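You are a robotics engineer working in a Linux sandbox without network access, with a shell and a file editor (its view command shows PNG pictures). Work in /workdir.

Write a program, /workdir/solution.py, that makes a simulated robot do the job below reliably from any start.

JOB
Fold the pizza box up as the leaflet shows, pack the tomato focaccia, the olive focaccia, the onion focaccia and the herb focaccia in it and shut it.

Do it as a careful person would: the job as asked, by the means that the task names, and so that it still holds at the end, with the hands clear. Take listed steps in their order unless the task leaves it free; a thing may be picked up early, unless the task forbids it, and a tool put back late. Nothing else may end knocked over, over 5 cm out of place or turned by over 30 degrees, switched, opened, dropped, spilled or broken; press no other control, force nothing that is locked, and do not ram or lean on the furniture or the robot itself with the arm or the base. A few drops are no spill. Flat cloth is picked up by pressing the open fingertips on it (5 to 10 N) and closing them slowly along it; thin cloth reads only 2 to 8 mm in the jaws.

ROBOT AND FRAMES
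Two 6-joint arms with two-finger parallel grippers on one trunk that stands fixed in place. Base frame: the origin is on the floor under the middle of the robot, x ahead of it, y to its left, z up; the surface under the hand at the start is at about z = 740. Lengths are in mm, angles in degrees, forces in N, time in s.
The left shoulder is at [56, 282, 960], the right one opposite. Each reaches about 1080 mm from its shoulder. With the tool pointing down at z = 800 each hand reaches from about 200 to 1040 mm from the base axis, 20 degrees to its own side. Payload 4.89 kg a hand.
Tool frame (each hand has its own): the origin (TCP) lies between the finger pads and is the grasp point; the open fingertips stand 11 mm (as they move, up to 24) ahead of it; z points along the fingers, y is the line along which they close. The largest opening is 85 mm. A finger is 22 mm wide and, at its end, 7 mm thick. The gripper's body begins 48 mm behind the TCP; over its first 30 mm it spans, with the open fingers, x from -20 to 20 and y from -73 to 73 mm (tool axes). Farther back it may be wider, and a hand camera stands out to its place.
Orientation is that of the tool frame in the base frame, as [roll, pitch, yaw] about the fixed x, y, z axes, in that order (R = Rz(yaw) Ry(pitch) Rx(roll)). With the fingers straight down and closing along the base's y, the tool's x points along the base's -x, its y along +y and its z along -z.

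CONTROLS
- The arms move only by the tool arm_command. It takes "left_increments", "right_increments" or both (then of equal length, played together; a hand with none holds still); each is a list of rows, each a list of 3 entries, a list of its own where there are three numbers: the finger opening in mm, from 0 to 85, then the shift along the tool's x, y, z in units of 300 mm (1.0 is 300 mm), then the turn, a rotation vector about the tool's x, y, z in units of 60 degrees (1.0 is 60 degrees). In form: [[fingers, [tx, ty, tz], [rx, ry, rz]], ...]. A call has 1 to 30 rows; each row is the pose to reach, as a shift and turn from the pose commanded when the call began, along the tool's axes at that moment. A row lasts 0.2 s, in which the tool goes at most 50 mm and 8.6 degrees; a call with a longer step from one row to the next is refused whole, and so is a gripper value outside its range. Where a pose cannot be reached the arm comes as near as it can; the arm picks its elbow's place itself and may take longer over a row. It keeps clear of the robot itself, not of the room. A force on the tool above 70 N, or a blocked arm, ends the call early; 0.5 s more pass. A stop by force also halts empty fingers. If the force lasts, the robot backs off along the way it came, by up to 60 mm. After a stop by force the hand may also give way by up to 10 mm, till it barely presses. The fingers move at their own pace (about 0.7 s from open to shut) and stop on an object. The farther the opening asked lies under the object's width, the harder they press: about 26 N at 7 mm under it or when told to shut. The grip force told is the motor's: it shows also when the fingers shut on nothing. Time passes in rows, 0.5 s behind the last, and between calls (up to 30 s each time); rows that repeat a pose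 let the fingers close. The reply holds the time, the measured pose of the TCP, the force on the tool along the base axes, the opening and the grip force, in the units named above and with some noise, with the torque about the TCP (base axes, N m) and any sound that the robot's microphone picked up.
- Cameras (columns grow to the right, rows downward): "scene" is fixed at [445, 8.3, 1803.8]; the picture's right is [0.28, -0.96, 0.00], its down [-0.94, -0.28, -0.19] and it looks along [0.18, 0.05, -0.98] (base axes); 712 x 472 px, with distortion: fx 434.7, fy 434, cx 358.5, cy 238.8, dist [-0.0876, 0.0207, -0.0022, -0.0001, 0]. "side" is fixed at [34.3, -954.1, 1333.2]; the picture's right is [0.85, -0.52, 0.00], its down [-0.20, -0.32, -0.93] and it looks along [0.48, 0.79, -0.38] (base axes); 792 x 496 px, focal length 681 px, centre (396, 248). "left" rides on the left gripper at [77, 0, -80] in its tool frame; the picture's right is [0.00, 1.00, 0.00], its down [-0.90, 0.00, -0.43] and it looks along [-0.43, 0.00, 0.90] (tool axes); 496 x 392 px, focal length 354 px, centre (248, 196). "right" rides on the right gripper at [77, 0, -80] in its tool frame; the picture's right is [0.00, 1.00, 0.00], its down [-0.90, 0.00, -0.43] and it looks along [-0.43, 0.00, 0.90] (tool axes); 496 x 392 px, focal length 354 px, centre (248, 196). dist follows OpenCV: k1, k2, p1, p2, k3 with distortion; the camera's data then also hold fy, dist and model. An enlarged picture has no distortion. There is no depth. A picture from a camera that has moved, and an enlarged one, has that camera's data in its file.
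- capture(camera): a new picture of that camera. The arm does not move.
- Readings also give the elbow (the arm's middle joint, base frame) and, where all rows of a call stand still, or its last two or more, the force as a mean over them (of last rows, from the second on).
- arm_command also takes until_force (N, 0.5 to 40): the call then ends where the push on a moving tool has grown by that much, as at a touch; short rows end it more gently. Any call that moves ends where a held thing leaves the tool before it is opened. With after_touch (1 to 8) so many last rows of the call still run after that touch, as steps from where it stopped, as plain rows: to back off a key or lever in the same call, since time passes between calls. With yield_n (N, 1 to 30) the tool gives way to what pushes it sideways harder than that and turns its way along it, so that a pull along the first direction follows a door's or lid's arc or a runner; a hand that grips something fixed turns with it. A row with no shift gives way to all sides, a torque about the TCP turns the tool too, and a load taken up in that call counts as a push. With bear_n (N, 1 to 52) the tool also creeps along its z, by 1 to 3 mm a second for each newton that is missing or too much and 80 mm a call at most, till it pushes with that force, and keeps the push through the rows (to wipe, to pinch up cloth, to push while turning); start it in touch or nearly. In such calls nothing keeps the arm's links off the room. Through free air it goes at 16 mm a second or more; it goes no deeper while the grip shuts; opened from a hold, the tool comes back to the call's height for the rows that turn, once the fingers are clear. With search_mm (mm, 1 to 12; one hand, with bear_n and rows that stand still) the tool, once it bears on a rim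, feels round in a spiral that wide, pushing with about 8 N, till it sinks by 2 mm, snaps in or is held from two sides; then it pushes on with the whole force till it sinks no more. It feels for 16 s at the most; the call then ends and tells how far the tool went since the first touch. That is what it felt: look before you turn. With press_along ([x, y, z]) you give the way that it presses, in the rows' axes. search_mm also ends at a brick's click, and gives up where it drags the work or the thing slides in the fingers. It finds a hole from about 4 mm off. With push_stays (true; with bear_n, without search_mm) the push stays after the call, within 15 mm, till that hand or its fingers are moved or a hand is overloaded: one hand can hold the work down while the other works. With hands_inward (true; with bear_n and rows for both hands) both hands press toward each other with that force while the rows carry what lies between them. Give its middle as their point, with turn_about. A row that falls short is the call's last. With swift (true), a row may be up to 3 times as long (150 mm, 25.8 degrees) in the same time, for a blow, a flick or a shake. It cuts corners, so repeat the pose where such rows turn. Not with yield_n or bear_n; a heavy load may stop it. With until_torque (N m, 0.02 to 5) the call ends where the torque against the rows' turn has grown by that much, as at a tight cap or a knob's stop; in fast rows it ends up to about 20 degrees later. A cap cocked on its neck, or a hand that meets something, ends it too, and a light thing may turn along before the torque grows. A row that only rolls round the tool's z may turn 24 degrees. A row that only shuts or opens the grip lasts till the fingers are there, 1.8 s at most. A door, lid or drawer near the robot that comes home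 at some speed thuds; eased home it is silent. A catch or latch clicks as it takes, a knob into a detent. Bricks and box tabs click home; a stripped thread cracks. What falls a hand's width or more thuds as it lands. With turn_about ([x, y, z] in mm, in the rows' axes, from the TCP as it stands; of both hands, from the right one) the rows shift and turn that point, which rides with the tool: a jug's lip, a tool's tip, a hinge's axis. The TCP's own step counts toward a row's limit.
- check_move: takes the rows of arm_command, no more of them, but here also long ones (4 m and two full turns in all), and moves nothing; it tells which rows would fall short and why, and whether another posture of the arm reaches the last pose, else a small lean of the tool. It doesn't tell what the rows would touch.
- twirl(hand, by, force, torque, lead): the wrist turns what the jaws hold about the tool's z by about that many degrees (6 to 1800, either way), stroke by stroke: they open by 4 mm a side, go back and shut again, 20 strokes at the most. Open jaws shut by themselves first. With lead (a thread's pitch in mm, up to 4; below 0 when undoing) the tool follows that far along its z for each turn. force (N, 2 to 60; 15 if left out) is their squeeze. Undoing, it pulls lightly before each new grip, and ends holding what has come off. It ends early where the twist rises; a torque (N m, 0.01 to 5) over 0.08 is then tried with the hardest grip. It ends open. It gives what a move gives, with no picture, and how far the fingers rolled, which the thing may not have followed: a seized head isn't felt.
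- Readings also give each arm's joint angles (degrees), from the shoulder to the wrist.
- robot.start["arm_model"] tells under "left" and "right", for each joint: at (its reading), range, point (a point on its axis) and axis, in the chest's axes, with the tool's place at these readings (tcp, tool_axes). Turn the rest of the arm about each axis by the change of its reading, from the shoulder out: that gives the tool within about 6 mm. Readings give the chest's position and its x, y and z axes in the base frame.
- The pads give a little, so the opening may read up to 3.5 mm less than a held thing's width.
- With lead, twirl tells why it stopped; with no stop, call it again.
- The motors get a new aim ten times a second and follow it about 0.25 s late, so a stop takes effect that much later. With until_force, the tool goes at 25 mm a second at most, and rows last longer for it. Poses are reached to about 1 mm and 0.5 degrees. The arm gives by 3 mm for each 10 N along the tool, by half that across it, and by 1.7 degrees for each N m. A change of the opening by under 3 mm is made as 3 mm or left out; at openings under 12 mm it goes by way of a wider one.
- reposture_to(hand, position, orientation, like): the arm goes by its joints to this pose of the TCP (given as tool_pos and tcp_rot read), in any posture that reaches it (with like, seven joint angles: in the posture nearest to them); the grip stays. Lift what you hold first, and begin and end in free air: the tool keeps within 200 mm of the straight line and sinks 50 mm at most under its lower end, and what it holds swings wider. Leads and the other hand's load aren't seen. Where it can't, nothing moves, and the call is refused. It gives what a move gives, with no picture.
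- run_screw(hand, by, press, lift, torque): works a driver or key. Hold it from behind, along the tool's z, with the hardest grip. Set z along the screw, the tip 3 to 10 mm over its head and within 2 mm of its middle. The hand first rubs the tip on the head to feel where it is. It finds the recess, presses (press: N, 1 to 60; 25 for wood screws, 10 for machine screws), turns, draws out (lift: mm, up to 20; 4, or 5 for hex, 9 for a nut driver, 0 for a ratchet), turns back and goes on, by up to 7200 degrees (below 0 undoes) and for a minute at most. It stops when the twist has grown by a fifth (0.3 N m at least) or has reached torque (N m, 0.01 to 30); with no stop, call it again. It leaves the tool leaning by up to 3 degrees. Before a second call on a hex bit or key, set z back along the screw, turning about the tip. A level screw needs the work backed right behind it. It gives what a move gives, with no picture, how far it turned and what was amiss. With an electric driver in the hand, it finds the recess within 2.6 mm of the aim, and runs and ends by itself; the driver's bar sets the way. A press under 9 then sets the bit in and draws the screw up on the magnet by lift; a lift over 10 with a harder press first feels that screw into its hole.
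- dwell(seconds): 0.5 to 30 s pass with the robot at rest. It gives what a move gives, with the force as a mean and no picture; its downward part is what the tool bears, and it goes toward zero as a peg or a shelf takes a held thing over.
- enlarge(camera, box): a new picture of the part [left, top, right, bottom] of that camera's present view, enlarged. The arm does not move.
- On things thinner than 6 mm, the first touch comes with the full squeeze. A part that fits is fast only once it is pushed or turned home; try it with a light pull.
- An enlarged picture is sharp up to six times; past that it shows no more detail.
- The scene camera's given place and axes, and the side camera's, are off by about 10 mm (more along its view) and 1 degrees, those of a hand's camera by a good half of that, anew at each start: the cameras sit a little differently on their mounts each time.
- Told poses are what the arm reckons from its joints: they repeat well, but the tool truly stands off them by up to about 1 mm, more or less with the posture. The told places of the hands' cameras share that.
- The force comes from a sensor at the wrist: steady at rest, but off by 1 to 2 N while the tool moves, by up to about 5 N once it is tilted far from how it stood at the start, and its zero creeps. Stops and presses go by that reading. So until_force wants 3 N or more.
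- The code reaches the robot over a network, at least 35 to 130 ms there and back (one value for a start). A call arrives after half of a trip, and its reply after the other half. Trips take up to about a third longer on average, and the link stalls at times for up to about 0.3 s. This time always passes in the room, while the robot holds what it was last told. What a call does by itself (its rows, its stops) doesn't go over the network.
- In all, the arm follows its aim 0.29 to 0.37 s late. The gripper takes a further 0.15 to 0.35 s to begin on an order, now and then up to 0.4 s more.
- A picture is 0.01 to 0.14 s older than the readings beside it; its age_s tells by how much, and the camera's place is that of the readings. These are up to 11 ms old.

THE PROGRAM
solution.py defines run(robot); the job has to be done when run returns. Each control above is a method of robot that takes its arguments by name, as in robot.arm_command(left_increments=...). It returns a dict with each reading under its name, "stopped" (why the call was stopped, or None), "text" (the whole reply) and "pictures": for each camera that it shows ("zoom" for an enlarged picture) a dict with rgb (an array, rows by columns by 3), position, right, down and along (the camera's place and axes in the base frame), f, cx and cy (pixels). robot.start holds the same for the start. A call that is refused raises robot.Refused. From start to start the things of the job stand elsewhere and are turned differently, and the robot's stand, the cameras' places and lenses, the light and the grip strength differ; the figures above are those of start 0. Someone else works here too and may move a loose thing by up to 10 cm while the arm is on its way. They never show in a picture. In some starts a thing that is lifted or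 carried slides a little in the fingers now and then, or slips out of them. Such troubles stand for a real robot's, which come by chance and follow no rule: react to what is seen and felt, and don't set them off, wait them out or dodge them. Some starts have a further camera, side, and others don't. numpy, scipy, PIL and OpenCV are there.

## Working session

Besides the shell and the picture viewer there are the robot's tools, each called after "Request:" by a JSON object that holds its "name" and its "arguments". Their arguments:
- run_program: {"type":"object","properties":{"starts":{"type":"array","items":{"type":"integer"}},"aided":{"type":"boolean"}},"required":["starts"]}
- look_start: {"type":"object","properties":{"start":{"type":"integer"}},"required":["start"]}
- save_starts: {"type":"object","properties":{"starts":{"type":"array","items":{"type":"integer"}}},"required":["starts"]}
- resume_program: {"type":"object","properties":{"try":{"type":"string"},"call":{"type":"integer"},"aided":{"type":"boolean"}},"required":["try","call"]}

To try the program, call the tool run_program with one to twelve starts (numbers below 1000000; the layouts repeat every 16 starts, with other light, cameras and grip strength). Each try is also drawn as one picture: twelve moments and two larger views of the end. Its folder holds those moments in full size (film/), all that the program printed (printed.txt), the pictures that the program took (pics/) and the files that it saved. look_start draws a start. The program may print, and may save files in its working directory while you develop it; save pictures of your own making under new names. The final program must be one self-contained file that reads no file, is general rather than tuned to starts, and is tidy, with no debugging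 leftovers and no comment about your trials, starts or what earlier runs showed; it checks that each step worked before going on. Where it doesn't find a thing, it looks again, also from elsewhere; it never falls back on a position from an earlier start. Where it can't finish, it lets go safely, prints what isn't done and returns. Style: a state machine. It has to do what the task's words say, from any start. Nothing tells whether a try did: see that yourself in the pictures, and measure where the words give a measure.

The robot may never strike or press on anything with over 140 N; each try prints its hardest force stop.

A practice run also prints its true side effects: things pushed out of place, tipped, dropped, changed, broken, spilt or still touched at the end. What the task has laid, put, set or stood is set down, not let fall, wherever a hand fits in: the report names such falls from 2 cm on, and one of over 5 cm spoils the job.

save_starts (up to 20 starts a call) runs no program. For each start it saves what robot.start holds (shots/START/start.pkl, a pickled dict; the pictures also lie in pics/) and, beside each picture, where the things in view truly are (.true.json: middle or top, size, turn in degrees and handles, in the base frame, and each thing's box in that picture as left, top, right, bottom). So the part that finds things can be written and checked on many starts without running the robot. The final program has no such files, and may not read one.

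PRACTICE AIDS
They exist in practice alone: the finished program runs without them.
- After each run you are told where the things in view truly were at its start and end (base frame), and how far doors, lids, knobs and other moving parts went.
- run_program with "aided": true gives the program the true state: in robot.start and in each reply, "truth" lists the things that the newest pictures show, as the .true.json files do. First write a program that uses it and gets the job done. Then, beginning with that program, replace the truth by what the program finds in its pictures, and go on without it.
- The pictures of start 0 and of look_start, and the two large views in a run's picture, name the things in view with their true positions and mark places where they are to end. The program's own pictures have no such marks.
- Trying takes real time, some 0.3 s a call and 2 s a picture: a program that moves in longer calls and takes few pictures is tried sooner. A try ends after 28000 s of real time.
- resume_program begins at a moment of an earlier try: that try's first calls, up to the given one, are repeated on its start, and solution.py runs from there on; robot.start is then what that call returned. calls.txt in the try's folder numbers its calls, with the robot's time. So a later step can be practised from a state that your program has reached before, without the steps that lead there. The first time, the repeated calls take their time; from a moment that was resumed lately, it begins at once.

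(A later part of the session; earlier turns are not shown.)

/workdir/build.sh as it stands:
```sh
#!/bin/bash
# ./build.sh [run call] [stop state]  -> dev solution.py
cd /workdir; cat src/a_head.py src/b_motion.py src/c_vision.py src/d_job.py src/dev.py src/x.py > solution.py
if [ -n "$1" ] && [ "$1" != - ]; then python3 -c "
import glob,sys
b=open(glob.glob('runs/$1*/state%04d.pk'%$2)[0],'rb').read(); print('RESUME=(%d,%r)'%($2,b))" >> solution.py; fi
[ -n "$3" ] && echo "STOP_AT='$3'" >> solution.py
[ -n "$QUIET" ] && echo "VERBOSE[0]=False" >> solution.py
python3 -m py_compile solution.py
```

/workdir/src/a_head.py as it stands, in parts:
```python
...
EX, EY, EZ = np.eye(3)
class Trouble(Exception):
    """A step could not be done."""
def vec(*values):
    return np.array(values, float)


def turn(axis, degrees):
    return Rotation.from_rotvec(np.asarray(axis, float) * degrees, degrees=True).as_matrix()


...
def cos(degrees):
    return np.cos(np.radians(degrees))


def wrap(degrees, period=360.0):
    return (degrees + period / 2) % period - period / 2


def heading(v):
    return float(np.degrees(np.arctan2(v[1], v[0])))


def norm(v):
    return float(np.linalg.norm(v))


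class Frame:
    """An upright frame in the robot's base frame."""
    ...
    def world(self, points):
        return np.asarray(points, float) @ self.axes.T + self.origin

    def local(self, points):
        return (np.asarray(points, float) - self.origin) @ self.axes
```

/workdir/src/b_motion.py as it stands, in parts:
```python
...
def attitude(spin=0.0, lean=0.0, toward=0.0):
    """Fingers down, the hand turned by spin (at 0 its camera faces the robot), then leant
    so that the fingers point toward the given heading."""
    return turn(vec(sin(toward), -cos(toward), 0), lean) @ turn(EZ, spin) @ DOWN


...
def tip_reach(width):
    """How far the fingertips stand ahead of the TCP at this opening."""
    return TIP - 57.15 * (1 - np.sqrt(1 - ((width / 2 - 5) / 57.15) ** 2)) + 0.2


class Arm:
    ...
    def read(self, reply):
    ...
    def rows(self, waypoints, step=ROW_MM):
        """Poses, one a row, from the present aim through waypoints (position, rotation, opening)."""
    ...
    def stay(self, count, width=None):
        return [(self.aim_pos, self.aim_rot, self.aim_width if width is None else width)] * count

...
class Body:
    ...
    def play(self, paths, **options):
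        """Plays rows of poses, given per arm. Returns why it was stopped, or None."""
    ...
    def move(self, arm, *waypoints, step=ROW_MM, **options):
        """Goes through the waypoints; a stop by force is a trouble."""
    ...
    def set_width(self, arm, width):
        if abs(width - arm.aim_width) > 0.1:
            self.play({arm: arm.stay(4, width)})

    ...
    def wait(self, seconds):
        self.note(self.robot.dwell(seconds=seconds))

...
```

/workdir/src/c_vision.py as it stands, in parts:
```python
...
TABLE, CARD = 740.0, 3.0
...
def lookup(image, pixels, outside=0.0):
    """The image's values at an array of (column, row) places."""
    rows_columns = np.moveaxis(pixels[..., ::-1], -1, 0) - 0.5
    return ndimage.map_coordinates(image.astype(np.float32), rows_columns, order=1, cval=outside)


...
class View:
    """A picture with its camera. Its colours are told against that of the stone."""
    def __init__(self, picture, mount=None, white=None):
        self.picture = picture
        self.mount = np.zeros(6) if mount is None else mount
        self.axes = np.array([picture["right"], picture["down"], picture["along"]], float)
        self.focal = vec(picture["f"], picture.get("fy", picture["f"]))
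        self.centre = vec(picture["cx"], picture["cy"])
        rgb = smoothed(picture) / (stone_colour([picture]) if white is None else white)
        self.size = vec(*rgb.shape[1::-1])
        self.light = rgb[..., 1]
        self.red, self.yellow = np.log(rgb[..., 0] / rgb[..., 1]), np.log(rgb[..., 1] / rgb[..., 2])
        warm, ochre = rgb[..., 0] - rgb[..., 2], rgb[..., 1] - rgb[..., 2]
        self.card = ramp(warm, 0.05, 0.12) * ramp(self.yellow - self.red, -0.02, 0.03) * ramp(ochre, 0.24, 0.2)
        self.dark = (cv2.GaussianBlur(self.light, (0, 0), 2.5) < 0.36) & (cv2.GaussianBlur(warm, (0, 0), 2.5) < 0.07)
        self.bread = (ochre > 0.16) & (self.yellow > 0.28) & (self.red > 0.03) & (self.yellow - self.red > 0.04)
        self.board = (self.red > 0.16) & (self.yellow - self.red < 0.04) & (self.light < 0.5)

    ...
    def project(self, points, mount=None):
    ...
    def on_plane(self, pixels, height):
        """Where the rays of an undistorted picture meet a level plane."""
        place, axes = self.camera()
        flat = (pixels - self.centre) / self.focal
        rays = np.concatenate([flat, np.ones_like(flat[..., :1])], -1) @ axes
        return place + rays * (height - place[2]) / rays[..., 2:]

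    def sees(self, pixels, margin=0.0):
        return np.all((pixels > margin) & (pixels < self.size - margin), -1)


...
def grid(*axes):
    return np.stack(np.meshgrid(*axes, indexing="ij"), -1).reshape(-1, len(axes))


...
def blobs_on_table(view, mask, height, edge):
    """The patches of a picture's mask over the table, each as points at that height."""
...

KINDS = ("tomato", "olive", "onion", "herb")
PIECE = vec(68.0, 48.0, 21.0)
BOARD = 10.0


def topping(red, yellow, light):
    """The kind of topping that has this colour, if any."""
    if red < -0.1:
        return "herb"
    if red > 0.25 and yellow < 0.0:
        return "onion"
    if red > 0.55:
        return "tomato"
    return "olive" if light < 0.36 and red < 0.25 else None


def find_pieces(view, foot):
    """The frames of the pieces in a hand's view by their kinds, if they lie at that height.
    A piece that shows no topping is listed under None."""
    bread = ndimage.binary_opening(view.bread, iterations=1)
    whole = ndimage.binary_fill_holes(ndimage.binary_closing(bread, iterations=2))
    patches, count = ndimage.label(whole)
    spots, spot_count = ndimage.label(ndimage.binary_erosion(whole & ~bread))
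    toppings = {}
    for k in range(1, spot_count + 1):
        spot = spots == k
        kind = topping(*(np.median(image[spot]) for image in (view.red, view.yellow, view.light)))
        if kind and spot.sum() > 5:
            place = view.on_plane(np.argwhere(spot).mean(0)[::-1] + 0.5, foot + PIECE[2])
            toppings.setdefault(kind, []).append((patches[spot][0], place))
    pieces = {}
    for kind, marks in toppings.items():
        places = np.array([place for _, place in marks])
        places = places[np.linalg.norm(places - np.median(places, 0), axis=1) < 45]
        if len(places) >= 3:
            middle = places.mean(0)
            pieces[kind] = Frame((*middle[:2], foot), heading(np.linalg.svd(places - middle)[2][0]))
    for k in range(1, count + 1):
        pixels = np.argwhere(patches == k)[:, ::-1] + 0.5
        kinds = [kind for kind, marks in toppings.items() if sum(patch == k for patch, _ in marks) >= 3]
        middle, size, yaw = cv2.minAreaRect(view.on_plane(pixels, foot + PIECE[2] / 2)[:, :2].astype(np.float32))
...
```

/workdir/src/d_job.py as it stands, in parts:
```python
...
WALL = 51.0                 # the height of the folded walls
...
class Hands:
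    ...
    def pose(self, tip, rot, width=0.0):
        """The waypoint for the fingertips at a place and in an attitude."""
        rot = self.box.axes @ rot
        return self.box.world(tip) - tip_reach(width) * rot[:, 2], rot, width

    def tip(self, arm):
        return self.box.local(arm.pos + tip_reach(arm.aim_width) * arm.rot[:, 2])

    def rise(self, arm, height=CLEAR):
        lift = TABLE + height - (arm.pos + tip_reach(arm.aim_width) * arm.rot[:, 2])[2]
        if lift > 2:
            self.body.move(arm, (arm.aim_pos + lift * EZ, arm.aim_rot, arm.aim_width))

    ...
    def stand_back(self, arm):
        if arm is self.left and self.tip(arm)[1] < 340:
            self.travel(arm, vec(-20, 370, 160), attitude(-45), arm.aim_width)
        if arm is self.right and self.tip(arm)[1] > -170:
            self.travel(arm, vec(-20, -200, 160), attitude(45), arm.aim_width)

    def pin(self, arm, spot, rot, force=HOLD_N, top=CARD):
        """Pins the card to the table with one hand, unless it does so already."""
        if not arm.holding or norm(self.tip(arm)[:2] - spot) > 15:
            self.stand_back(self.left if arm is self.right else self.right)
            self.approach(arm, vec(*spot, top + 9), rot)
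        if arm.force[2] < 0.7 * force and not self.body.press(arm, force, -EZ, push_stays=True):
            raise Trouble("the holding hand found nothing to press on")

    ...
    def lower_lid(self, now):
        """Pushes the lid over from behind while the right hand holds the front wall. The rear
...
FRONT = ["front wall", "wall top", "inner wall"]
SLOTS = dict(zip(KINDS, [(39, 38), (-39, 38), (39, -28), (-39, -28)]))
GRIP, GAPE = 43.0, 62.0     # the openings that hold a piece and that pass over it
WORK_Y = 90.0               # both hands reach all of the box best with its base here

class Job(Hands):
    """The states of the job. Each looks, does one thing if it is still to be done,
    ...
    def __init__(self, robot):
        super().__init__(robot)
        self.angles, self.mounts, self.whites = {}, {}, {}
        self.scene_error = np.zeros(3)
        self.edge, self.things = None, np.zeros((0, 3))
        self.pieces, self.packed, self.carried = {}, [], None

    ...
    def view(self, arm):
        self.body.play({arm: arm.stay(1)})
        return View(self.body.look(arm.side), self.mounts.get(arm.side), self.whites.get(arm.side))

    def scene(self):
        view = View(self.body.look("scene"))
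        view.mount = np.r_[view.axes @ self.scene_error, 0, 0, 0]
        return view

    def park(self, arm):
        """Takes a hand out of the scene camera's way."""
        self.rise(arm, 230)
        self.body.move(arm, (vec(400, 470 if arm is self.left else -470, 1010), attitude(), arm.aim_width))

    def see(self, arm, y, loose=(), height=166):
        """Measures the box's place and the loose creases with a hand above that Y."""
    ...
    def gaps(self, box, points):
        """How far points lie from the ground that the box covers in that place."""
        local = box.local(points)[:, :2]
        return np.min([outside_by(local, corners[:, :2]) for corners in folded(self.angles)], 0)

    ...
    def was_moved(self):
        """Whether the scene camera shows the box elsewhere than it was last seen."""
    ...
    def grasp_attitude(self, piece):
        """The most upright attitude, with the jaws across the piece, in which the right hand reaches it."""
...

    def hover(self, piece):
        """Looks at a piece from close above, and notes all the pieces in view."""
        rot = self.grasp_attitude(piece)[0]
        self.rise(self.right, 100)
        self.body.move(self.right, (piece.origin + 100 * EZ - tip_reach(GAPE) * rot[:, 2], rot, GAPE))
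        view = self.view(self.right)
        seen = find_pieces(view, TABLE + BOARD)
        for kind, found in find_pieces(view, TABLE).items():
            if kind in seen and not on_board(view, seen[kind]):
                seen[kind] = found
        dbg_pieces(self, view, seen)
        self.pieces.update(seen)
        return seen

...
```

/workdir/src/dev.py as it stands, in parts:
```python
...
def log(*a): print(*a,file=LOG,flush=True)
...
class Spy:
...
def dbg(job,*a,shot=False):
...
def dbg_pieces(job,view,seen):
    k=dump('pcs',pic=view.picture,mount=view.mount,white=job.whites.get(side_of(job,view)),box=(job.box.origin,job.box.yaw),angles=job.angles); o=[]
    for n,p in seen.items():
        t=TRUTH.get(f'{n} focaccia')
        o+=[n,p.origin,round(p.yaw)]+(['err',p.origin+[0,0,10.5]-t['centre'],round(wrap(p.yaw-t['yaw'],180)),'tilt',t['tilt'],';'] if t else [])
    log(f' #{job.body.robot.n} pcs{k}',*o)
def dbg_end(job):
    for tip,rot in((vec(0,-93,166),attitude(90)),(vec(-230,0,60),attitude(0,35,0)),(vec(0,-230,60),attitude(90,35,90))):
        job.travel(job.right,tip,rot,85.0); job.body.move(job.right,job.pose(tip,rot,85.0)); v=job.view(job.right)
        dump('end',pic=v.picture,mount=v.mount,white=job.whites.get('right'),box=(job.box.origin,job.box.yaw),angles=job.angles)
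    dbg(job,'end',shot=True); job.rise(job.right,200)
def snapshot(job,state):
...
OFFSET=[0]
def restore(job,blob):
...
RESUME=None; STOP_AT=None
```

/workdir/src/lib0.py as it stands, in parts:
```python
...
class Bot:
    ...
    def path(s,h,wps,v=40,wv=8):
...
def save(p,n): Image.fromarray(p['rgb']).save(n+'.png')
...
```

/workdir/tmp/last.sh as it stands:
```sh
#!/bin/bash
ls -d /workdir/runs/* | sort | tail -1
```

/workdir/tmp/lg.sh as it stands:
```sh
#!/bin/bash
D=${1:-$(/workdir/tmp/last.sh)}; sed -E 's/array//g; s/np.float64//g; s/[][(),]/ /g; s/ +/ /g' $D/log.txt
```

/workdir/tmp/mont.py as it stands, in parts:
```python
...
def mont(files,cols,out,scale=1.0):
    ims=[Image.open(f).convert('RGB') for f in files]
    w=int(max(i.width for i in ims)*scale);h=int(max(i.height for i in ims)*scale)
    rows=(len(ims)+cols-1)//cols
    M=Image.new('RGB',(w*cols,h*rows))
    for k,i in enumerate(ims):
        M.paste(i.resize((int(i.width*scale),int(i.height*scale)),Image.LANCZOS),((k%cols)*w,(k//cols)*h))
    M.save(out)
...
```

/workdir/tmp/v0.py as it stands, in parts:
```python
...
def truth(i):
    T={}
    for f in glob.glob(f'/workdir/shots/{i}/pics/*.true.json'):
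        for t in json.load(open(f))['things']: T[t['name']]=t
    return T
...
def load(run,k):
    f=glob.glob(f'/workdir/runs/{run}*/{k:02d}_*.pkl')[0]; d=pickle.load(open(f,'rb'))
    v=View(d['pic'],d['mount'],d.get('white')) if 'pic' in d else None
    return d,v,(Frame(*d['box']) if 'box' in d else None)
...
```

View /workdir/tmp/m.png

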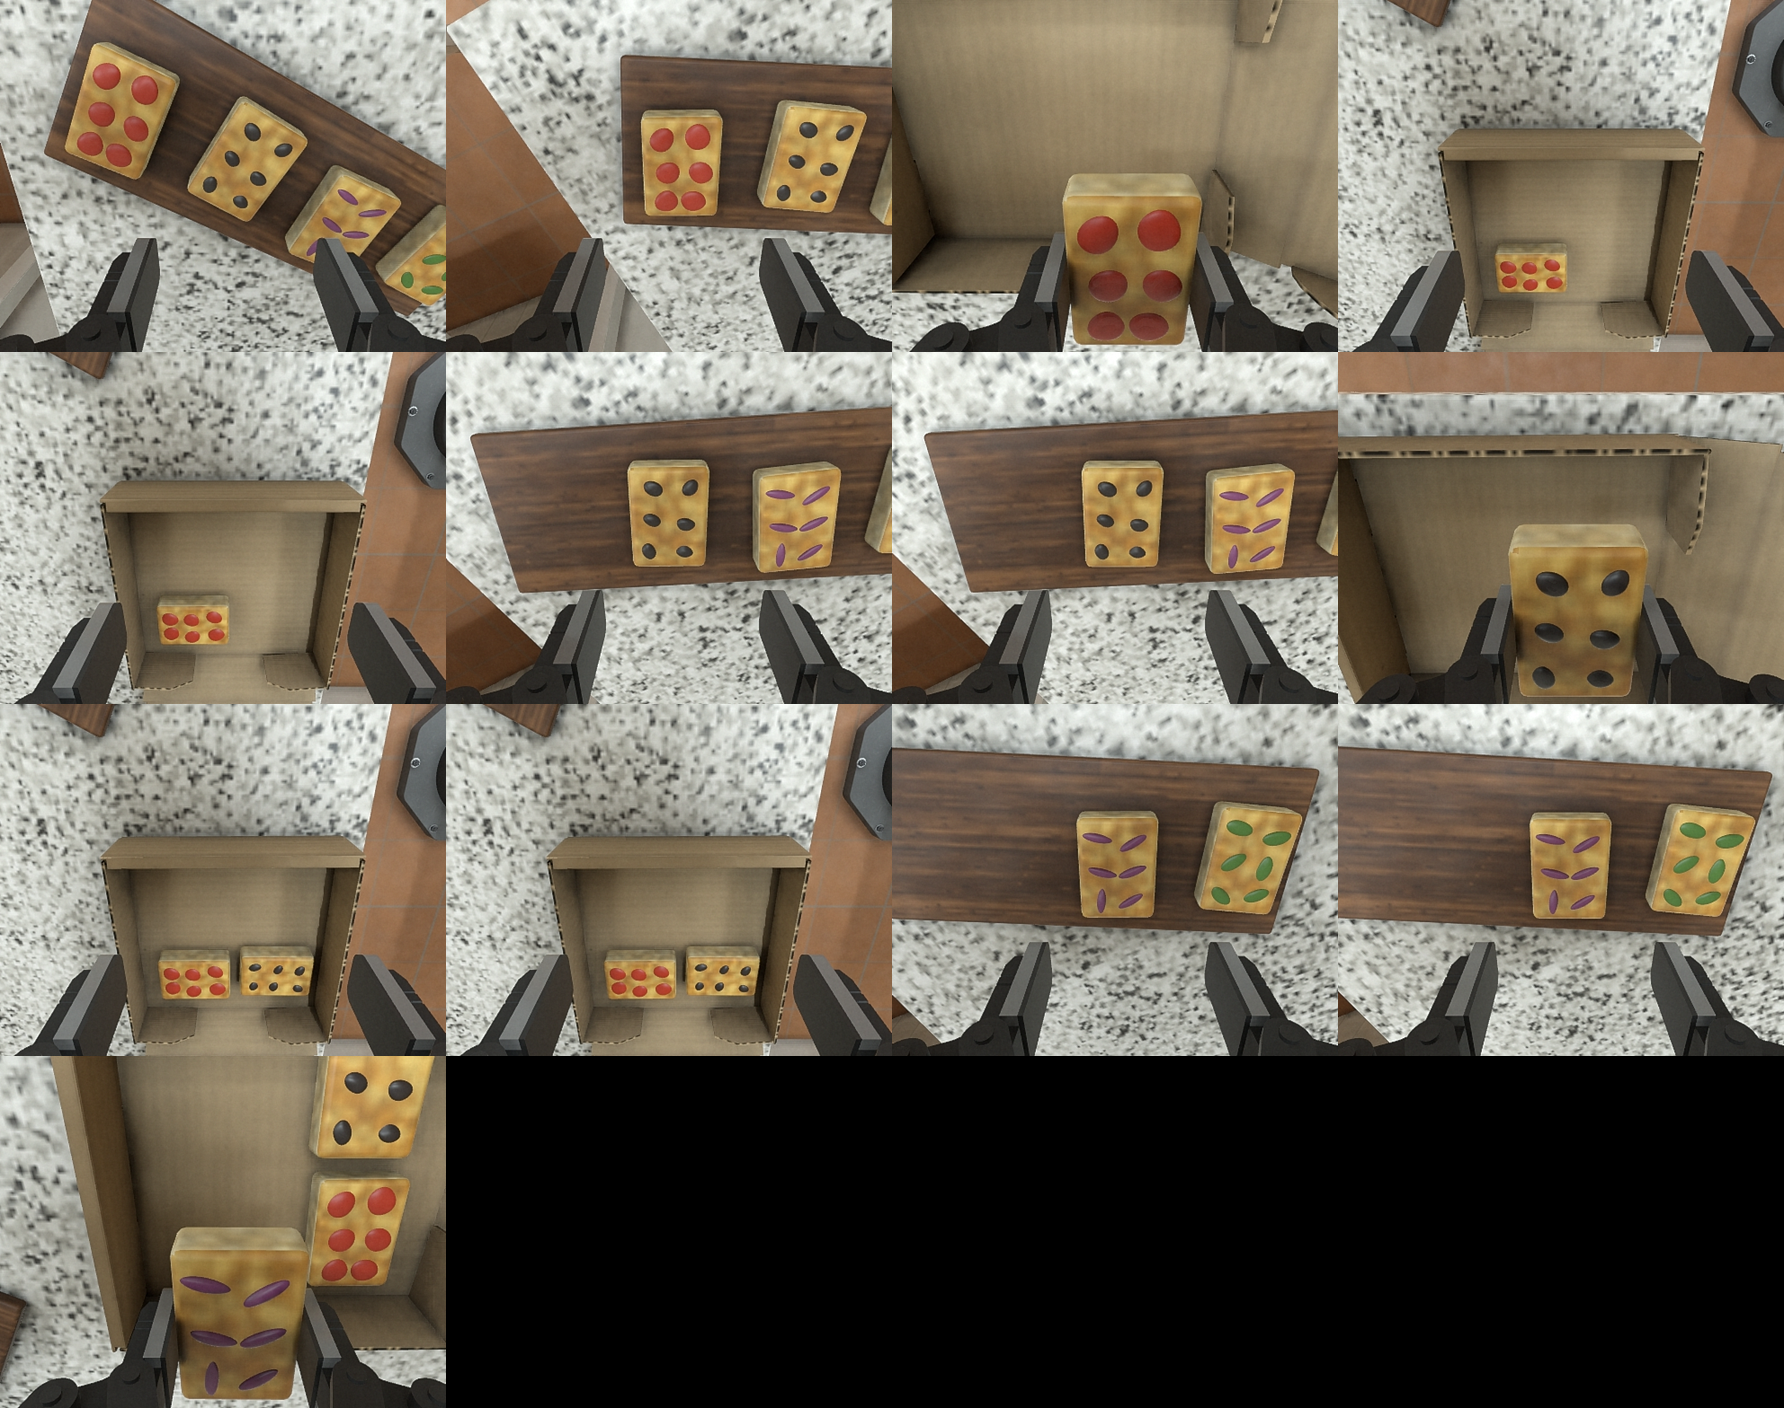

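```bash
cd /workdir && python3 - <<'E'
exec(open('tmp/v0.py').read())
fs=[]
for k in (14,15,16,23,24,26):
    d,v,b=load('043_start2',k)
    im=v.picture['rgb'].copy(); m=v.bread
    e=m^ndimage.binary_erosion(m); im[e]=(0,0,255)
    for n in KINDS:
        t=d['truth'].get(n+' focaccia')
        if t:
            F=Frame(t['centre'],t['yaw']); c=F.world(vec(1,1,1)*np.array([(34,24,10.5),(-34,24,10.5),(-34,-24,10.5),(34,-24,10.5)]))
            cv2.polylines(im,[(v.project(c)*16-8).astype(np.int32)],True,(0,255,0),1,cv2.LINE_AA,4)
    Image.fromarray(im).save(f'tmp/p{k}.png'); fs.append(f'tmp/p{k}.png')
print({k:x for k,x in d['truth']['onion focaccia'].items()})
sys.path.insert(0,'tmp'); import mont
mont.mont(fs,3,'tmp/m.png',1.1); print(fs)
E
```

```text
{'name': 'onion focaccia', 'centre': [779.0, 65.0, 830.0], 'size': [68.0, 48.0, 21.0], 'yaw': 0.0, 'tilt': 1, 'foot_top_z': [819.0, 840.0]}
['tmp/p14.png', 'tmp/p15.png', 'tmp/p16.png', 'tmp/p23.png', 'tmp/p24.png', 'tmp/p26.png']
```

View /workdir/tmp/m.png

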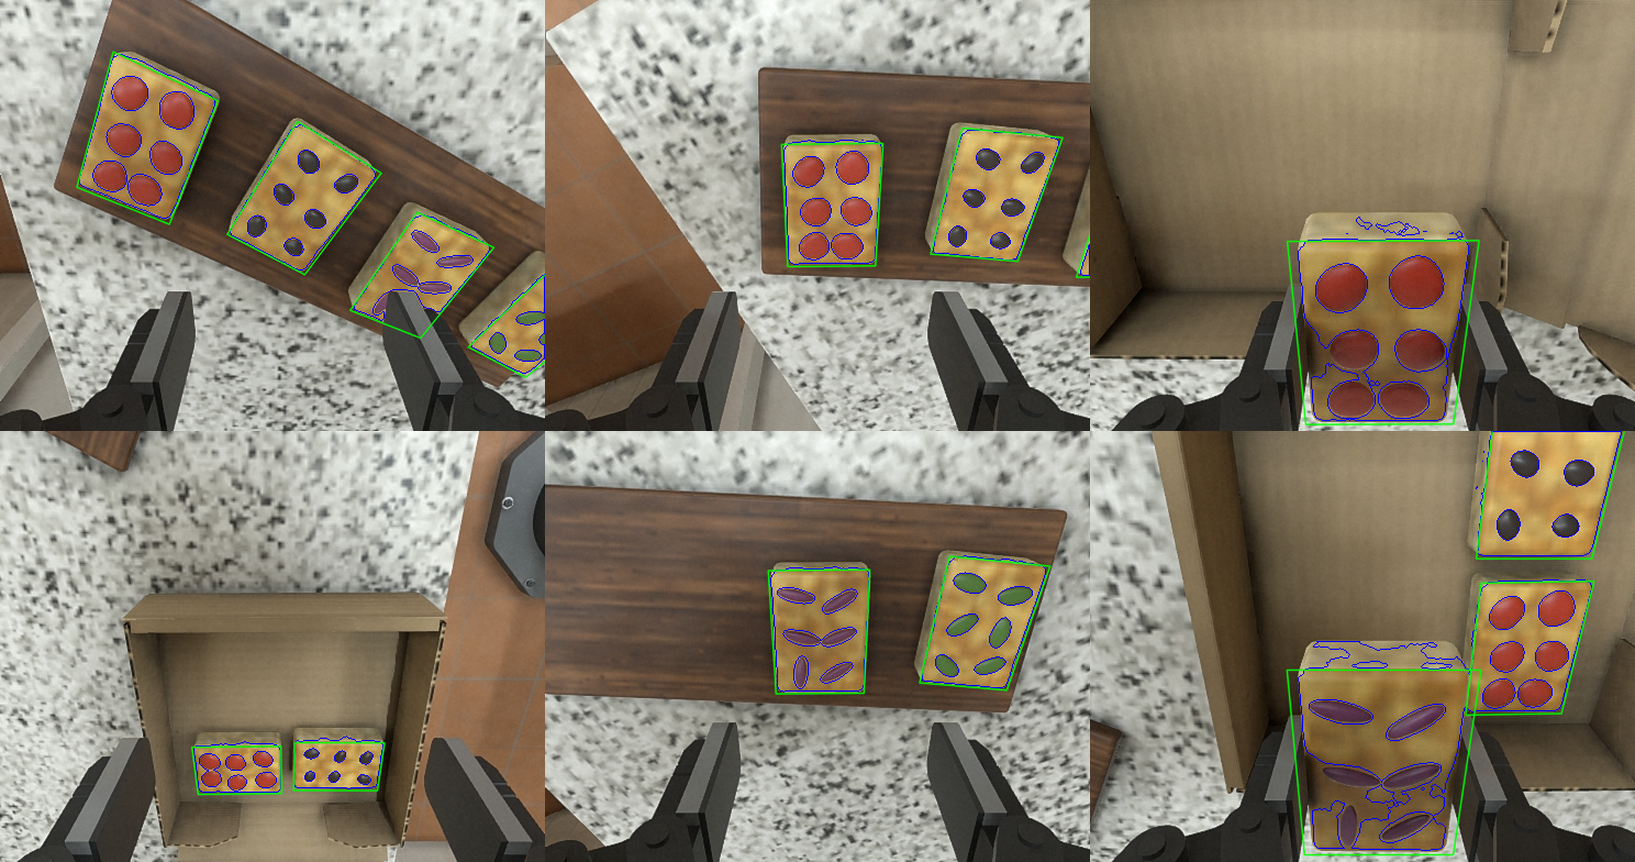

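```bash
cd /workdir && python3 - <<'E'
exec(open('tmp/v0.py').read())
def stats(v,pts):
    px=v.project(pts); ok=v.sees(px,3)
    if ok.mean()<0.9: return None
    y,r,l=[lookup(a,px[ok]) for a in(v.yellow,v.red,v.light)]
    k=(y>0.15)&(r>0)&(r<0.4)&(l>0.12)
    if k.sum()<10: return None
    return 'y %.2f %.2f %.2f r %.2f %.2f l %.2f %.2f'%(*np.percentile(y[k],[3,50,97]),*np.percentile(r[k],[3,97]),*np.percentile(l[k],[3,97]))
ring=grid(np.linspace(-31,31,32),np.linspace(-20,20,21),[10.5]); ring=ring[(np.abs(ring[:,0])>29)|(np.abs(ring[:,1])>19)|(np.abs(ring[:,1])<1)]
for k in (15,16,21,23,26):
    d,v,b=load('043_start2',k)
    for n in KINDS:
        t=d['truth'].get(n+' focaccia')
        if t:
            F=Frame(t['centre'],t['yaw']); s=stats(v,F.world(ring))
            if s: print(k,n,s)
            if t['centre'][2]>800: print('  side',stats(v,F.world(grid([-34*np.sign(cos(t['yaw']))],np.linspace(-18,18,10),np.linspace(-7,6,5)))))
    if k in(16,23,26): print(k,'card',stats(v,b.world(grid(np.linspace(-60,0,20),np.linspace(-60,-30,20) if k!=16 else np.linspace(0,60,20),[3]))))
for i in range(16):
    S=pickle.load(open(f'shots/{i}/start.pkl','rb')); T=truth(i)
    for cam in('right','scene'):
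        v=View(S['pictures'][cam]); o=[]
        for n in('herb','olive'):
            t=T.get(n+' focaccia')
            if t and cam=='right':
                s=stats(v,Frame(t['centre'],t['yaw']).world(ring*[.8,.8,1]))
                if s: print(i,cam,n,s); break
    v=View(S['pictures']['left']); t=T['pizza box']
    print(i,'   card',stats(v,Frame((*t['centre'][:2],740),t['yaw']).world(grid(np.linspace(-60,60,20),np.linspace(-60,60,20),[3]))))
E
```

```text
15 tomato y 0.45 0.54 0.60 r 0.17 0.31 l 0.55 0.79
15 olive y 0.46 0.54 0.63 r 0.16 0.29 l 0.60 0.85
16 tomato y 0.35 0.51 0.71 r 0.16 0.34 l 0.22 0.98
  side y 0.20 0.26 0.29 r 0.07 0.13 l 0.74 1.00
16 card y 0.15 0.17 0.20 r 0.09 0.13 l 0.80 0.99
21 tomato y 0.24 0.48 0.61 r 0.18 0.31 l 0.23 0.74
21 olive y 0.35 0.51 0.70 r 0.18 0.33 l 0.22 0.84
  side y 0.21 0.28 0.31 r 0.10 0.14 l 0.76 0.89
23 tomato y 0.43 0.57 0.67 r 0.17 0.33 l 0.54 0.81
23 olive y 0.45 0.55 0.67 r 0.17 0.30 l 0.51 0.79
23 card y 0.21 0.22 0.24 r 0.12 0.14 l 0.48 0.62
26 tomato y 0.47 0.58 0.66 r 0.17 0.33 l 0.46 0.92
26 onion y 0.33 0.52 0.70 r 0.18 0.35 l 0.15 0.72
  side y 0.23 0.29 0.32 r 0.09 0.15 l 0.56 0.79
26 card y 0.19 0.21 0.24 r 0.11 0.15 l 0.51 0.72
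0 right herb y 0.45 0.53 0.66 r 0.10 0.29 l 0.58 0.82
0    card None
1 right herb y 0.24 0.57 0.67 r 0.05 0.28 l 0.63 0.88
1    card None
2 right herb y 0.23 0.46 0.53 r 0.15 0.23 l 0.17 0.55
2    card y 0.19 0.21 0.22 r 0.11 0.13 l 0.67 0.72
3 right herb y 0.25 0.52 0.66 r 0.05 0.26 l 0.52 0.85
3    card y 0.19 0.20 0.21 r 0.11 0.12 l 0.70 0.74
4 right herb y 0.21 0.43 0.66 r 0.05 0.24 l 0.34 0.86
4    card y 0.17 0.18 0.19 r 0.10 0.12 l 0.86 0.91
5    card y 0.20 0.21 0.22 r 0.12 0.13 l 0.67 0.71
6    card y 0.18 0.20 0.22 r 0.11 0.13 l 0.68 0.77
7 right herb y 0.49 0.57 0.67 r 0.03 0.27 l 0.62 0.84
7    card y 0.19 0.20 0.22 r 0.11 0.13 l 0.67 0.72
8 right olive y 0.29 0.42 0.60 r 0.12 0.33 l 0.23 0.88
8    card y 0.18 0.20 0.21 r 0.11 0.12 l 0.79 0.83
9 right herb y 0.27 0.58 0.67 r 0.09 0.30 l 0.30 0.89
9    card y 0.21 0.23 0.26 r 0.12 0.15 l 0.56 0.67
10    card y 0.18 0.19 0.21 r 0.10 0.13 l 0.69 0.73
11 right herb y 0.40 0.55 0.64 r 0.06 0.30 l 0.50 0.91
11    card y 0.18 0.20 0.21 r 0.11 0.13 l 0.77 0.81
12 right herb y 0.15 0.51 0.62 r 0.03 0.29 l 0.18 0.88
12    card y 0.18 0.20 0.21 r 0.11 0.12 l 0.69 0.73
13 right olive y 0.24 0.48 0.60 r 0.15 0.27 l 0.32 0.84
13    card y 0.18 0.19 0.20 r 0.10 0.12 l 0.76 0.80
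14    card y 0.18 0.19 0.20 r 0.11 0.12 l 0.70 0.72
15 right herb y 0.23 0.41 0.68 r 0.09 0.21 l 0.27 0.69
15    card y 0.19 0.21 0.22 r 0.11 0.13 l 0.68 0.73
```

```bash
cd /workdir && python3 - <<'E'
exec(open('tmp/v0.py').read())
fs=[]
for k in (14,16,21,23,24,26):
    d,v,b=load('043_start2',k)
    im=v.picture['rgb'].copy(); m=(v.yellow>0.35)&(v.red>0.03)&(v.yellow-v.red>0.08)&(v.light>0.1)
    e=m^ndimage.binary_erosion(m); im[e]=(0,0,255)
    Image.fromarray(im).save(f'tmp/p{k}.png'); fs.append(f'tmp/p{k}.png')
sys.path.insert(0,'tmp'); import mont
mont.mont(fs,3,'tmp/m.png',1.0); print(fs)
E
```

```text
['tmp/p14.png', 'tmp/p16.png', 'tmp/p21.png', 'tmp/p23.png', 'tmp/p24.png', 'tmp/p26.png']
```

View /workdir/tmp/m.png

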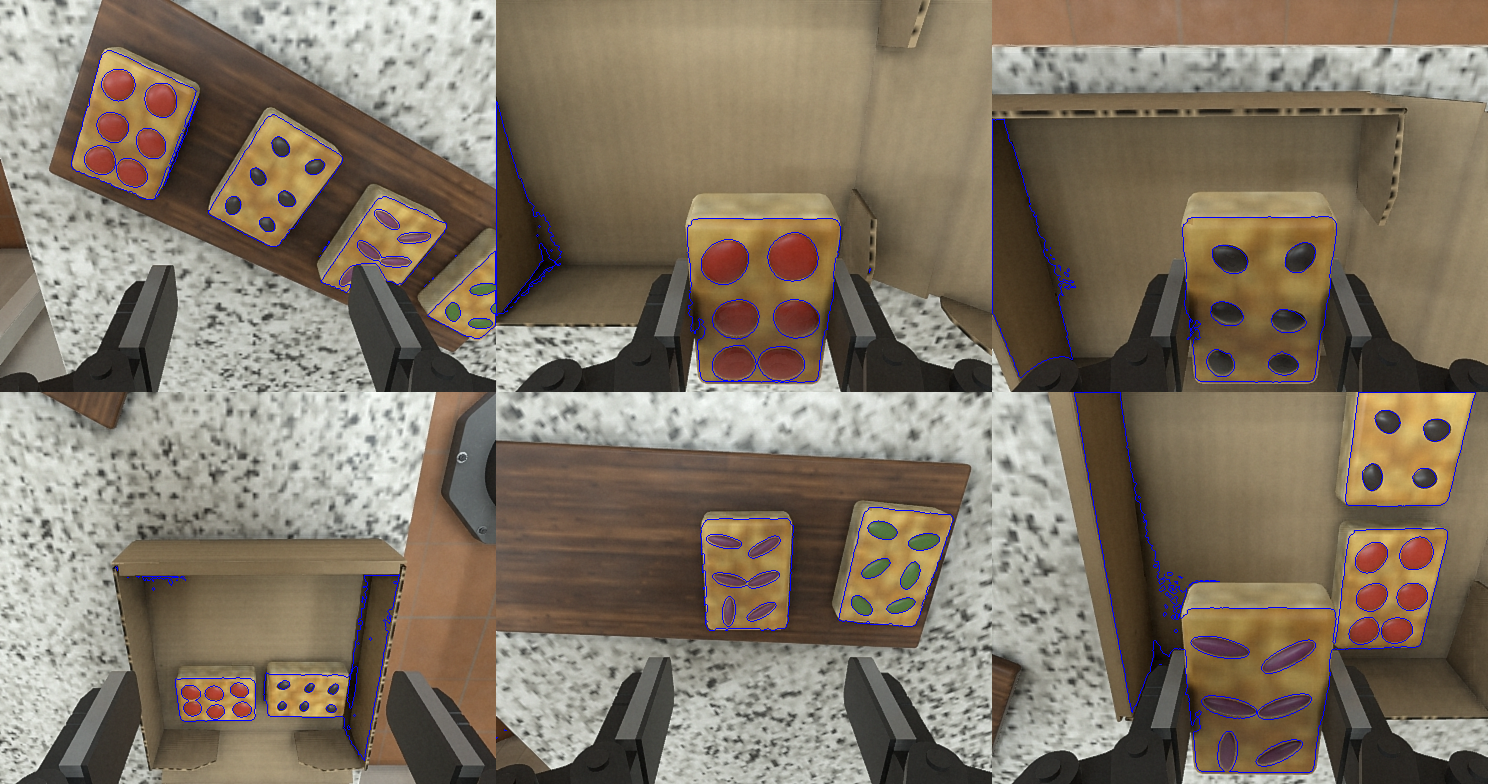

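```bash
cd /workdir && cp -r src src_bak4 && python3 - <<'E'
import re
p='src/c_vision.py'; s=open(p).read()
s=s.replace('''        self.board = (self.red''','''        self.shaded_bread = (self.yellow > 0.35) & (self.red > 0.03) & (self.yellow - self.red > 0.08)
        self.board = (self.red''')
a=s.index('KINDS = ('); 
s=s[:a]+'''KINDS = ("tomato", "olive", "onion", "herb")
CRUST = 20.0                # the height of a piece's top
BOARD = 10.0


def topping(red, yellow, light):
    """The kind of topping that has this colour, if any."""
    if red < -0.1:
        return "herb"
    if red > 0.25 and yellow < 0.0:
        return "onion"
    if red > 0.55:
        return "tomato"
    return "olive" if light < 0.36 and red < 0.25 and yellow < 0.3 else None


def find_pieces(view, mask, foot):
    """The frames of the pieces in a hand's view by their kinds, if they lie at that height.
    The toppings tell a piece's place roughly; its outline does so exactly, where all of it shows."""
    bread = ndimage.binary_opening(mask)
    whole = ndimage.binary_fill_holes(ndimage.binary_closing(bread, iterations=2))
    patches = ndimage.label(whole)[0]
    spots, count = ndimage.label(ndimage.binary_erosion(whole & ~bread))
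    toppings = {}
    for k in range(1, count + 1):
        spot = spots == k
        kind = topping(*(np.median(image[spot]) for image in (view.red, view.yellow, view.light)))
        if kind and spot.sum() > 5:
            place = view.on_plane(np.argwhere(spot).mean(0)[::-1] + 0.5, foot + CRUST)
            toppings.setdefault(kind, []).append((*place[:2], patches[spot][0]))
    pieces = {}
    for kind, marks in toppings.items():
        marks = np.array(marks)
        marks = marks[np.linalg.norm(marks[:, :2] - np.median(marks[:, :2], 0), axis=1) < 45]
        if len(marks) >= 3:
            middle = marks[:, :2].mean(0)
            pieces[kind] = Frame((*middle, foot), heading(np.linalg.svd(marks[:, :2] - middle)[2][0]))
            pixels = np.argwhere(patches == np.bincount(marks[:, 2].astype(int)).argmax())[:, ::-1] + 0.5
            middle, size, yaw = cv2.minAreaRect(view.on_plane(pixels, foot + CRUST)[:, :2].astype(np.float32))
            if view.sees(pixels, 2).all() and 58 < max(size) < 80 and 38 < min(size) < 58:
                pieces[kind] = Frame((*middle, foot), yaw + 90 * (size[1] > size[0]))
    return pieces


def lying_pieces(view):
    """The pieces in a hand's view, each on what it lies on: the board, or else the table or the box's floor."""
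    ring = grid(np.linspace(-46, 46, 9), np.linspace(-36, 36, 7), [0.0])
    ring = ring[np.max(np.abs(ring[:, :2]) / vec(46, 36), 1) > 0.99]
    pieces = find_pieces(view, view.bread, TABLE + CARD / 2)
    for kind, piece in find_pieces(view, view.bread, TABLE + BOARD).items():
        if lookup(view.board, view.project(piece.world(ring))).mean() > 0.2:
            pieces[kind] = piece
    return pieces
'''
open(p,'w').write(s)
E
python3 - <<'E'
exec(open('/workdir/tmp/v0.py').read())
for k in range(14,27):
    d,v,b=load('043_start2',k); o=[]
    held=[t for n,t in d['truth'].items() if 'focaccia' in n and t['centre'][2]>800]
    seen=find_pieces(v,v.shaded_bread,held[0]['centre'][2]-10.5) if held else lying_pieces(v)
    for n,p in seen.items():
        t=d['truth'][n+' focaccia']; o+=[n,p.origin+[0,0,10.5]-t['centre'],round(wrap(p.yaw-t['yaw'],180))]
    print(k,bool(held),*o)
E
tmp/lg.sh runs/030_start0 | tail -12 | cut -c1-250
```

```text
14 False tomato [-1.3  0.4  0.5] 0 olive [-0.7 -0.6  0.5] 0 onion [-0.9  0.2  0.5] 0
15 False olive [-0.3  0.   0.5] -1 tomato [-1.1  0.9  0.5] 0
16 True tomato [-0.1 -0.3  0. ] 0
17 False tomato [ 0.2 -0.8 -1. ] -1
18 False tomato [ 0.2 -0.8 -1. ] -1
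19 False olive [-0.5  0.4  0.5] 0 onion [-0.6  1.   0.5] 0
20 False olive [-0.7  0.4  0.5] 0 onion [-0.8  0.9  0.5] 0
21 True olive [-0.7 -0.7  0. ] 0
22 False olive [ 0.2 -2.3 -1. ] 0 tomato [ 0.2 -1.6 -1. ] -1
23 False olive [ 0.2 -2.3 -1. ] 0 tomato [ 0.2 -1.6 -1. ] -1
24 False herb [-1.   0.1  0.5] 0 onion [-0.8  1.   0.5] 0
25 False herb [-0.8  0.1  0.5] 0 onion [-1.1  0.9  0.5] 0
26 True olive [  4.1 -34.1  77. ] 87 tomato [-37.7 -35.2  77. ] -1 onion [-2.3  1.2  0. ] 17
#105 upright | WT=90 IW=89 BW=90 LID=10 | | box 0. 0. 0.0 shot 5
#109 open | FW=90 nB=90 LID=23 | | box 0. 0. 0.0
#112 half | LID=51 | L -0.1 70.4 76.1 F -1.3 -0.1 1. | box 0. 0. 0.0 shot 6
#118 low | FW=89 LID=73 | L -0. 60.1 54.4 F -2.3 0.3 0.9 R -0.3 -150.4 81.2 F 0.2 0.2 -0.3 | box -0.8 -6. 0.0 shot 7
#122 tucked | BW=88 nB=89 LID=77 FL=97 | L 0.1 61.5 53.7 F -2.3 4.1 -1.3 R -0.4 -87.7 67.2 F -0.3 -4.6 0.7 | box -1.1 2. 0.0 shot 8
#126 entered | LID=82 FL=93 | L 0.6 61.7 47.5 F -1.6 3.5 6.1 R -0. -89.8 54.6 F -0.2 -2.9 -1.1 | box -1.1 2. 0.0 shot 9
#130 left alone | BW=87 LID=84 FL=91 | L -0.1 60.5 44.9 F -1.8 0.6 1.9 R -0.1 -160. 110.7 F -0.3 0.2 -0.6 | box -1. -0. 0.0
#133 down | BW=88 LID=94 fW=92 | L 0. 59.9 29.7 F -2.2 -1.3 4. R -0.1 -159.8 110.6 F -0.2 0.1 -0.2 | box -1. -0. 0.0 shot 10
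#138 released | FL=85 | R -0.1 -159.8 110.6 F -0. 0.2 -0.3 | box -1. 1. 0.0 shot 11
#142 released | | R 0. -159.8 110.6 F -0.3 0.3 -0.6 | box -1. 1. 0.0
#145 released | | R -0.1 -159.8 110.6 F -0.3 0.3 -0.6 | box -1. 1. 0.0
#148 released | | R 0. -159.8 110.6 F 0. -0.1 -0.4 | box -1. 1. 0.0 shot 12
```

```bash
cd /workdir && python3 - <<'E'
p='src/d_job.py'; s=open(p).read()
a=s.index('    def hover(self, piece):')
s=s[:a]+'''    def in_slot(self, kind, piece):
        off = self.box.local(piece.origin)[:2] - SLOTS[kind]
        return np.all(np.abs(off) < vec(8, 10)) and abs(wrap(piece.yaw - self.box.yaw, 180)) < 12

    def hover(self, piece, height=100):
        """Looks at a piece from above. Notes the pieces in view, and which of them are packed."""
        arm, rot = self.right, self.grasp_attitude(piece)[0]
        self.rise(arm, 100)
        heights = sorted({100, height}, reverse=True)
        self.body.move(arm, *[(piece.origin + z * EZ - tip_reach(GAPE) * rot[:, 2], rot, GAPE) for z in heights])
        view = self.view(arm)
        seen = lying_pieces(view)
        dbg_pieces(self, view, seen)
        self.pieces.update(seen)
        self.packed |= {kind for kind, found in seen.items() if self.in_slot(kind, found)}
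        return seen

    def wanted(self):
        return next((kind for kind in KINDS if kind not in self.packed), None)

    def check_packing(self):
        """Measures the box, and sees what lies in it."""
        if self.carried:
            return self.put_piece
        view = self.see(self.right, -93)
        seen = lying_pieces(view)
        dbg_pieces(self, view, seen)
        self.pieces.update(seen)
        self.packed = {kind for kind, found in seen.items() if self.in_slot(kind, found)}
        return self.find_piece if self.wanted() else self.shut

    def places_to_look(self, kind):
        """Where a piece was last, then wherever the scene camera shows bread, and last the box."""
        if kind in self.pieces:
            yield self.pieces.pop(kind)
        self.park(self.right)
        view = self.scene()
        blobs = [blob for blob in blobs_on_table(view, view.bread, TABLE + BOARD + CRUST, self.edge) if len(blob) > 40]
        for blob in sorted(blobs, key=lambda blob: blob[:, 0].mean()):
            if self.gaps(self.box, blob).mean() > 0:
                yield Frame((*blob.mean(0)[:2], TABLE + BOARD), 0)
        yield self.box

    def find_piece(self):
        kind = self.wanted()
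        for place in self.places_to_look(kind):
            if kind in self.hover(place):
                return self.pick_piece if kind not in self.packed else self.find_piece if self.wanted() else self.shut
        raise Trouble(f"the {kind} focaccia is not to be seen")

    def pick_piece(self):
        arm, kind = self.right, self.wanted()
        before = self.pieces[kind]
        piece = self.hover(before, 55).get(kind)
        if piece is None or kind in self.packed:
            return self.check_packing
        if norm(piece.origin - before.origin) > 12 or abs(wrap(piece.yaw - before.yaw, 180)) > 12:
            return self.pick_piece
        rot, yaw, along = self.grasp_attitude(piece)
        low = piece.origin + (5.5 + 31 * abs(rot[2, 1]) + 11 * abs(rot[2, 0])) * EZ - tip_reach(GAPE) * rot[:, 2]
        self.body.move(arm, (low + 35 * EZ, rot, GAPE))
        self.body.move(arm, (low, rot, GAPE), step=10, until_force=4)
        self.body.play({arm: arm.stay(3, 52) + arm.stay(3, GRIP)})
        dbg(self, 'gripped', arm.width, arm.grip)
        self.carried = (piece.origin - low) @ turn(EZ, yaw), along
        return self.put_piece

    def carry(self, *waypoints, **options):
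        """Moves the held piece. Tells whether it stayed in the fingers."""
        arm = self.right
        stopped = self.body.play({arm: arm.rows(waypoints, options.pop("step"))}, **options)
        if stopped and "left the tool" not in stopped and "until_force" not in options:
            raise Trouble(f"the hand with the focaccia was stopped: {stopped}")
        return "left the tool" not in (stopped or "")

    def held_piece(self):
        """Where the hand's camera sees the carried piece, if it is still in the fingers."""
        view = self.view(self.right)
        expected = self.right.pos + self.box.axes @ self.carried[0]
        seen = find_pieces(view, view.shaded_bread, expected[2])
        dbg_pieces(self, view, seen)
        piece = seen.get(self.wanted())
        return piece if piece and norm(piece.origin - expected) < 22 and self.right.width > GRIP + 0.4 else None

    def put_piece(self):
        arm, kind = self.right, self.wanted()
        rot, slot = attitude(0, self.carried[1], 0), vec(*SLOTS[kind], CARD)
        lift = arm.aim_pos + (OVER - self.tip(arm)[2]) * EZ, arm.aim_rot, GRIP
        held = self.carry(lift, step=15) and self.carry(self.pose(slot + (OVER - CARD) * EZ, rot, GRIP), step=30)
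        if held and self.was_moved():
            return self.put_piece
        piece = held and self.held_piece()
        if piece:
            off = self.box.axes @ ((slot - self.box.local(piece.origin)) * vec(1, 0, 1))
            held = (self.carry((arm.aim_pos + off * vec(1, 1, 0), arm.aim_rot, GRIP), step=10) and
                    self.carry((arm.aim_pos + off[2] * EZ, arm.aim_rot, GRIP), step=10, until_force=4))
        dbg(self, 'set', bool(piece), held, arm.width, arm.grip)
        self.body.set_width(arm, 55)
        self.carried = None
        self.pieces[kind] = Frame((*arm.tip[:2], TABLE + CARD), self.pieces[kind].yaw)
        self.rise(arm, 100)
        return self.check_packing

    # ------------------------------------------------------------------------ shutting

    def shut(self):
        self.pin(self.right, (0, -88), attitude(0, 40, 90), 20, WALL + 4)
        self.lower_lid(self.angles["back wall"])
        self.angles.update({"back wall": 90, "lid": 90, "flap": 90})
        self.stand_back(self.left)
        self.body.wait(10)
        dbg_end(self)
        return None
'''
s=s.replace('''SLOTS = dict(zip(KINDS, [(39, 38), (-39, 38), (39, -28), (-39, -28)]))''','''SLOTS = dict(zip(KINDS, [(40, 38), (-40, 38), (40, -28), (-40, -28)]))''')
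s=s.replace('''WORK_Y = 90.0''','''OVER = 68.0                 # the height at which a piece is carried
WORK_Y = 90.0''')
s=s.replace('self.pieces, self.packed, self.carried = {}, [], None','self.pieces, self.packed, self.carried = {}, set(), None')
open(p,'w').write(s)
E
cat > src/x.py <<'E'
def run(robot):
    job=Job(Spy(robot)); state=job.survey
    if RESUME: OFFSET[0]=RESUME[0]; state=restore(job,RESUME[1]); job.packed=set(job.packed); job.angles['front wall']=90
    from collections import Counter; visits=Counter()
    try:
        while state:
            snapshot(job,state); visits[state.__name__]+=1
            if visits[state.__name__]>9 or state.__name__==STOP_AT: break
            state=state()
    except Exception: log(traceback.format_exc()[-700:])
E
./build.sh 043_start2 348 && echo ok
```

```text
ok
```

Request:
{"name": "resume_program", "arguments": {"try": "043_start2", "call": 348, "aided": true}}

```text
start 2: the program ran to its end; ended at 721 s after 44 calls; force stops 0; side effects: focaccia was dropped, not set down; tomato focaccia was let fall 6 cm into its place; picture: runs/047_start2/film.png
truly, at the start (base frame, mm): pizza box middle [837.0, 134.0, 741.0], turned 15.0 degrees; tomato focaccia middle [765.0, -355.0, 760.0], turned -25.0 degrees; pizza box inside top [836.0, 135.0, 743.0], turned 15.0 degrees; olive focaccia middle [795.0, -280.0, 760.0], turned -31.0 degrees; onion focaccia middle [840.0, -214.0, 760.0], turned -25.0 degrees; herb focaccia middle [871.0, -139.0, 760.0], turned -31.0 degrees; pizza box left back ear middle [695.0, 221.0, 741.0], turned to 0.0 degrees (shut 90.0, open 0.0); pizza box left side middle [725.0, 104.0, 741.0], turned to 0.0 degrees (shut 90.0, open 0.0); pizza box back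 wall middle [806.0, 250.0, 741.0], turned to -0.0 degrees (shut 90.0, open 0.0); pizza box left lid wing middle [674.0, 339.0, 741.0], turned to 0.0 degrees (shut 90.0, open 0.0); pizza box left front ear middle [756.0, -14.0, 741.0], turned to -0.0 degrees (shut 90.0, open 0.0); pizza box lid middle [777.0, 362.0, 741.0], turned to 0.0 degrees (shut 90.0, open 0.0); pizza box front wall middle [867.0, 17.0, 741.0], turned to -0.0 degrees (shut 90.0, open 0.0); focaccia board middle [818.0, -247.0, 745.0], turned -28.0 degrees; pizza box wall top middle [874.0, -10.0, 741.0], turned to -0.0 degrees (shut 90.0, open 0.0); pizza box right back ear middle [918.0, 279.0, 741.0], turned to 0.0 degrees (shut 90.0, open 0.0)
truly, at the end (base frame, mm): pizza box middle [745.0, 95.0, 741.0], turned 1.0 degrees; tomato focaccia middle [787.0, 147.0, 753.0], turned 2.0 degrees; pizza box inside top [745.0, 97.0, 743.0], turned 1.0 degrees; olive focaccia middle [795.0, -280.0, 760.0], turned -31.0 degrees; onion focaccia middle [840.0, -214.0, 760.0], turned -25.0 degrees; herb focaccia middle [871.0, -139.0, 760.0], turned -31.0 degrees; pizza box right back ear middle [808.0, 191.0, 765.0], turned to 86.6 degrees (shut 90.0, open 0.0); pizza box right side middle [836.0, 96.0, 766.0], turned to 90.5 degrees (shut 90.0, open 0.0); pizza box back wall middle [744.0, 211.0, 756.0], turned to 35.6 degrees (shut 90.0, open 0.0); pizza box left back ear middle [679.0, 190.0, 766.0], turned to 85.7 degrees (shut 90.0, open 0.0); pizza box lid flap middle [742.0, 379.0, 893.0], turned to 60.5 degrees (shut 90.0, open 0.0); pizza box left side middle [653.0, 94.0, 766.0], turned to 88.7 degrees (shut 90.0, open 0.0); pizza box inner wall middle [746.0, 5.0, 767.0], turned to 98.5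 degrees (shut 90.0, open 0.0); pizza box wall top middle [746.0, 2.0, 790.0], turned to 80.5 degrees (shut 90.0, open 0.0); pizza box right lid wing middle [829.0, 299.0, 839.0], turned to 91.9 degrees (shut 90.0, open 0.0); pizza box lid middle [743.0, 306.0, 822.0], turned to -0.8 degrees (shut 90.0, open 0.0)
truly, parts that move: pizza box left back ear turns from 90 (shut) to 0 (open) degrees: 0 at the start, 0 to 85.7 on the way, 85.7 at the end; pizza box left side turns from 90 (shut) to 0 (open) degrees: 0 at the start, 0 to 91.7 on the way, 88.7 at the end; pizza box back wall turns from 90 (shut) to 0 (open) degrees: -0 at the start, -0.1 to 89.2 on the way, 35.6 at the end; pizza box left lid wing turns from 90 (shut) to 0 (open) degrees: 0 at the start, -0.1 to 153.8 on the way, 89.6 at the end; pizza box left front ear turns from 90 (shut) to 0 (open) degrees: -0 at the start, -0 to 110.8 on the way, 89.6 at the end; pizza box lid turns from 90 (shut) to 0 (open) degrees: 0 at the start, -0.8 to 5.7 on the way, -0.8 at the end; pizza box front wall turns from 90 (shut) to 0 (open) degrees: -0 at the start, -0 to 90.9 on the way, 89.5 at the end; pizza box wall top turns from 90 (shut) to 0 (open) degrees: -0 at the start, -0 to 117.2 on the way, 80.5 at the end
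```

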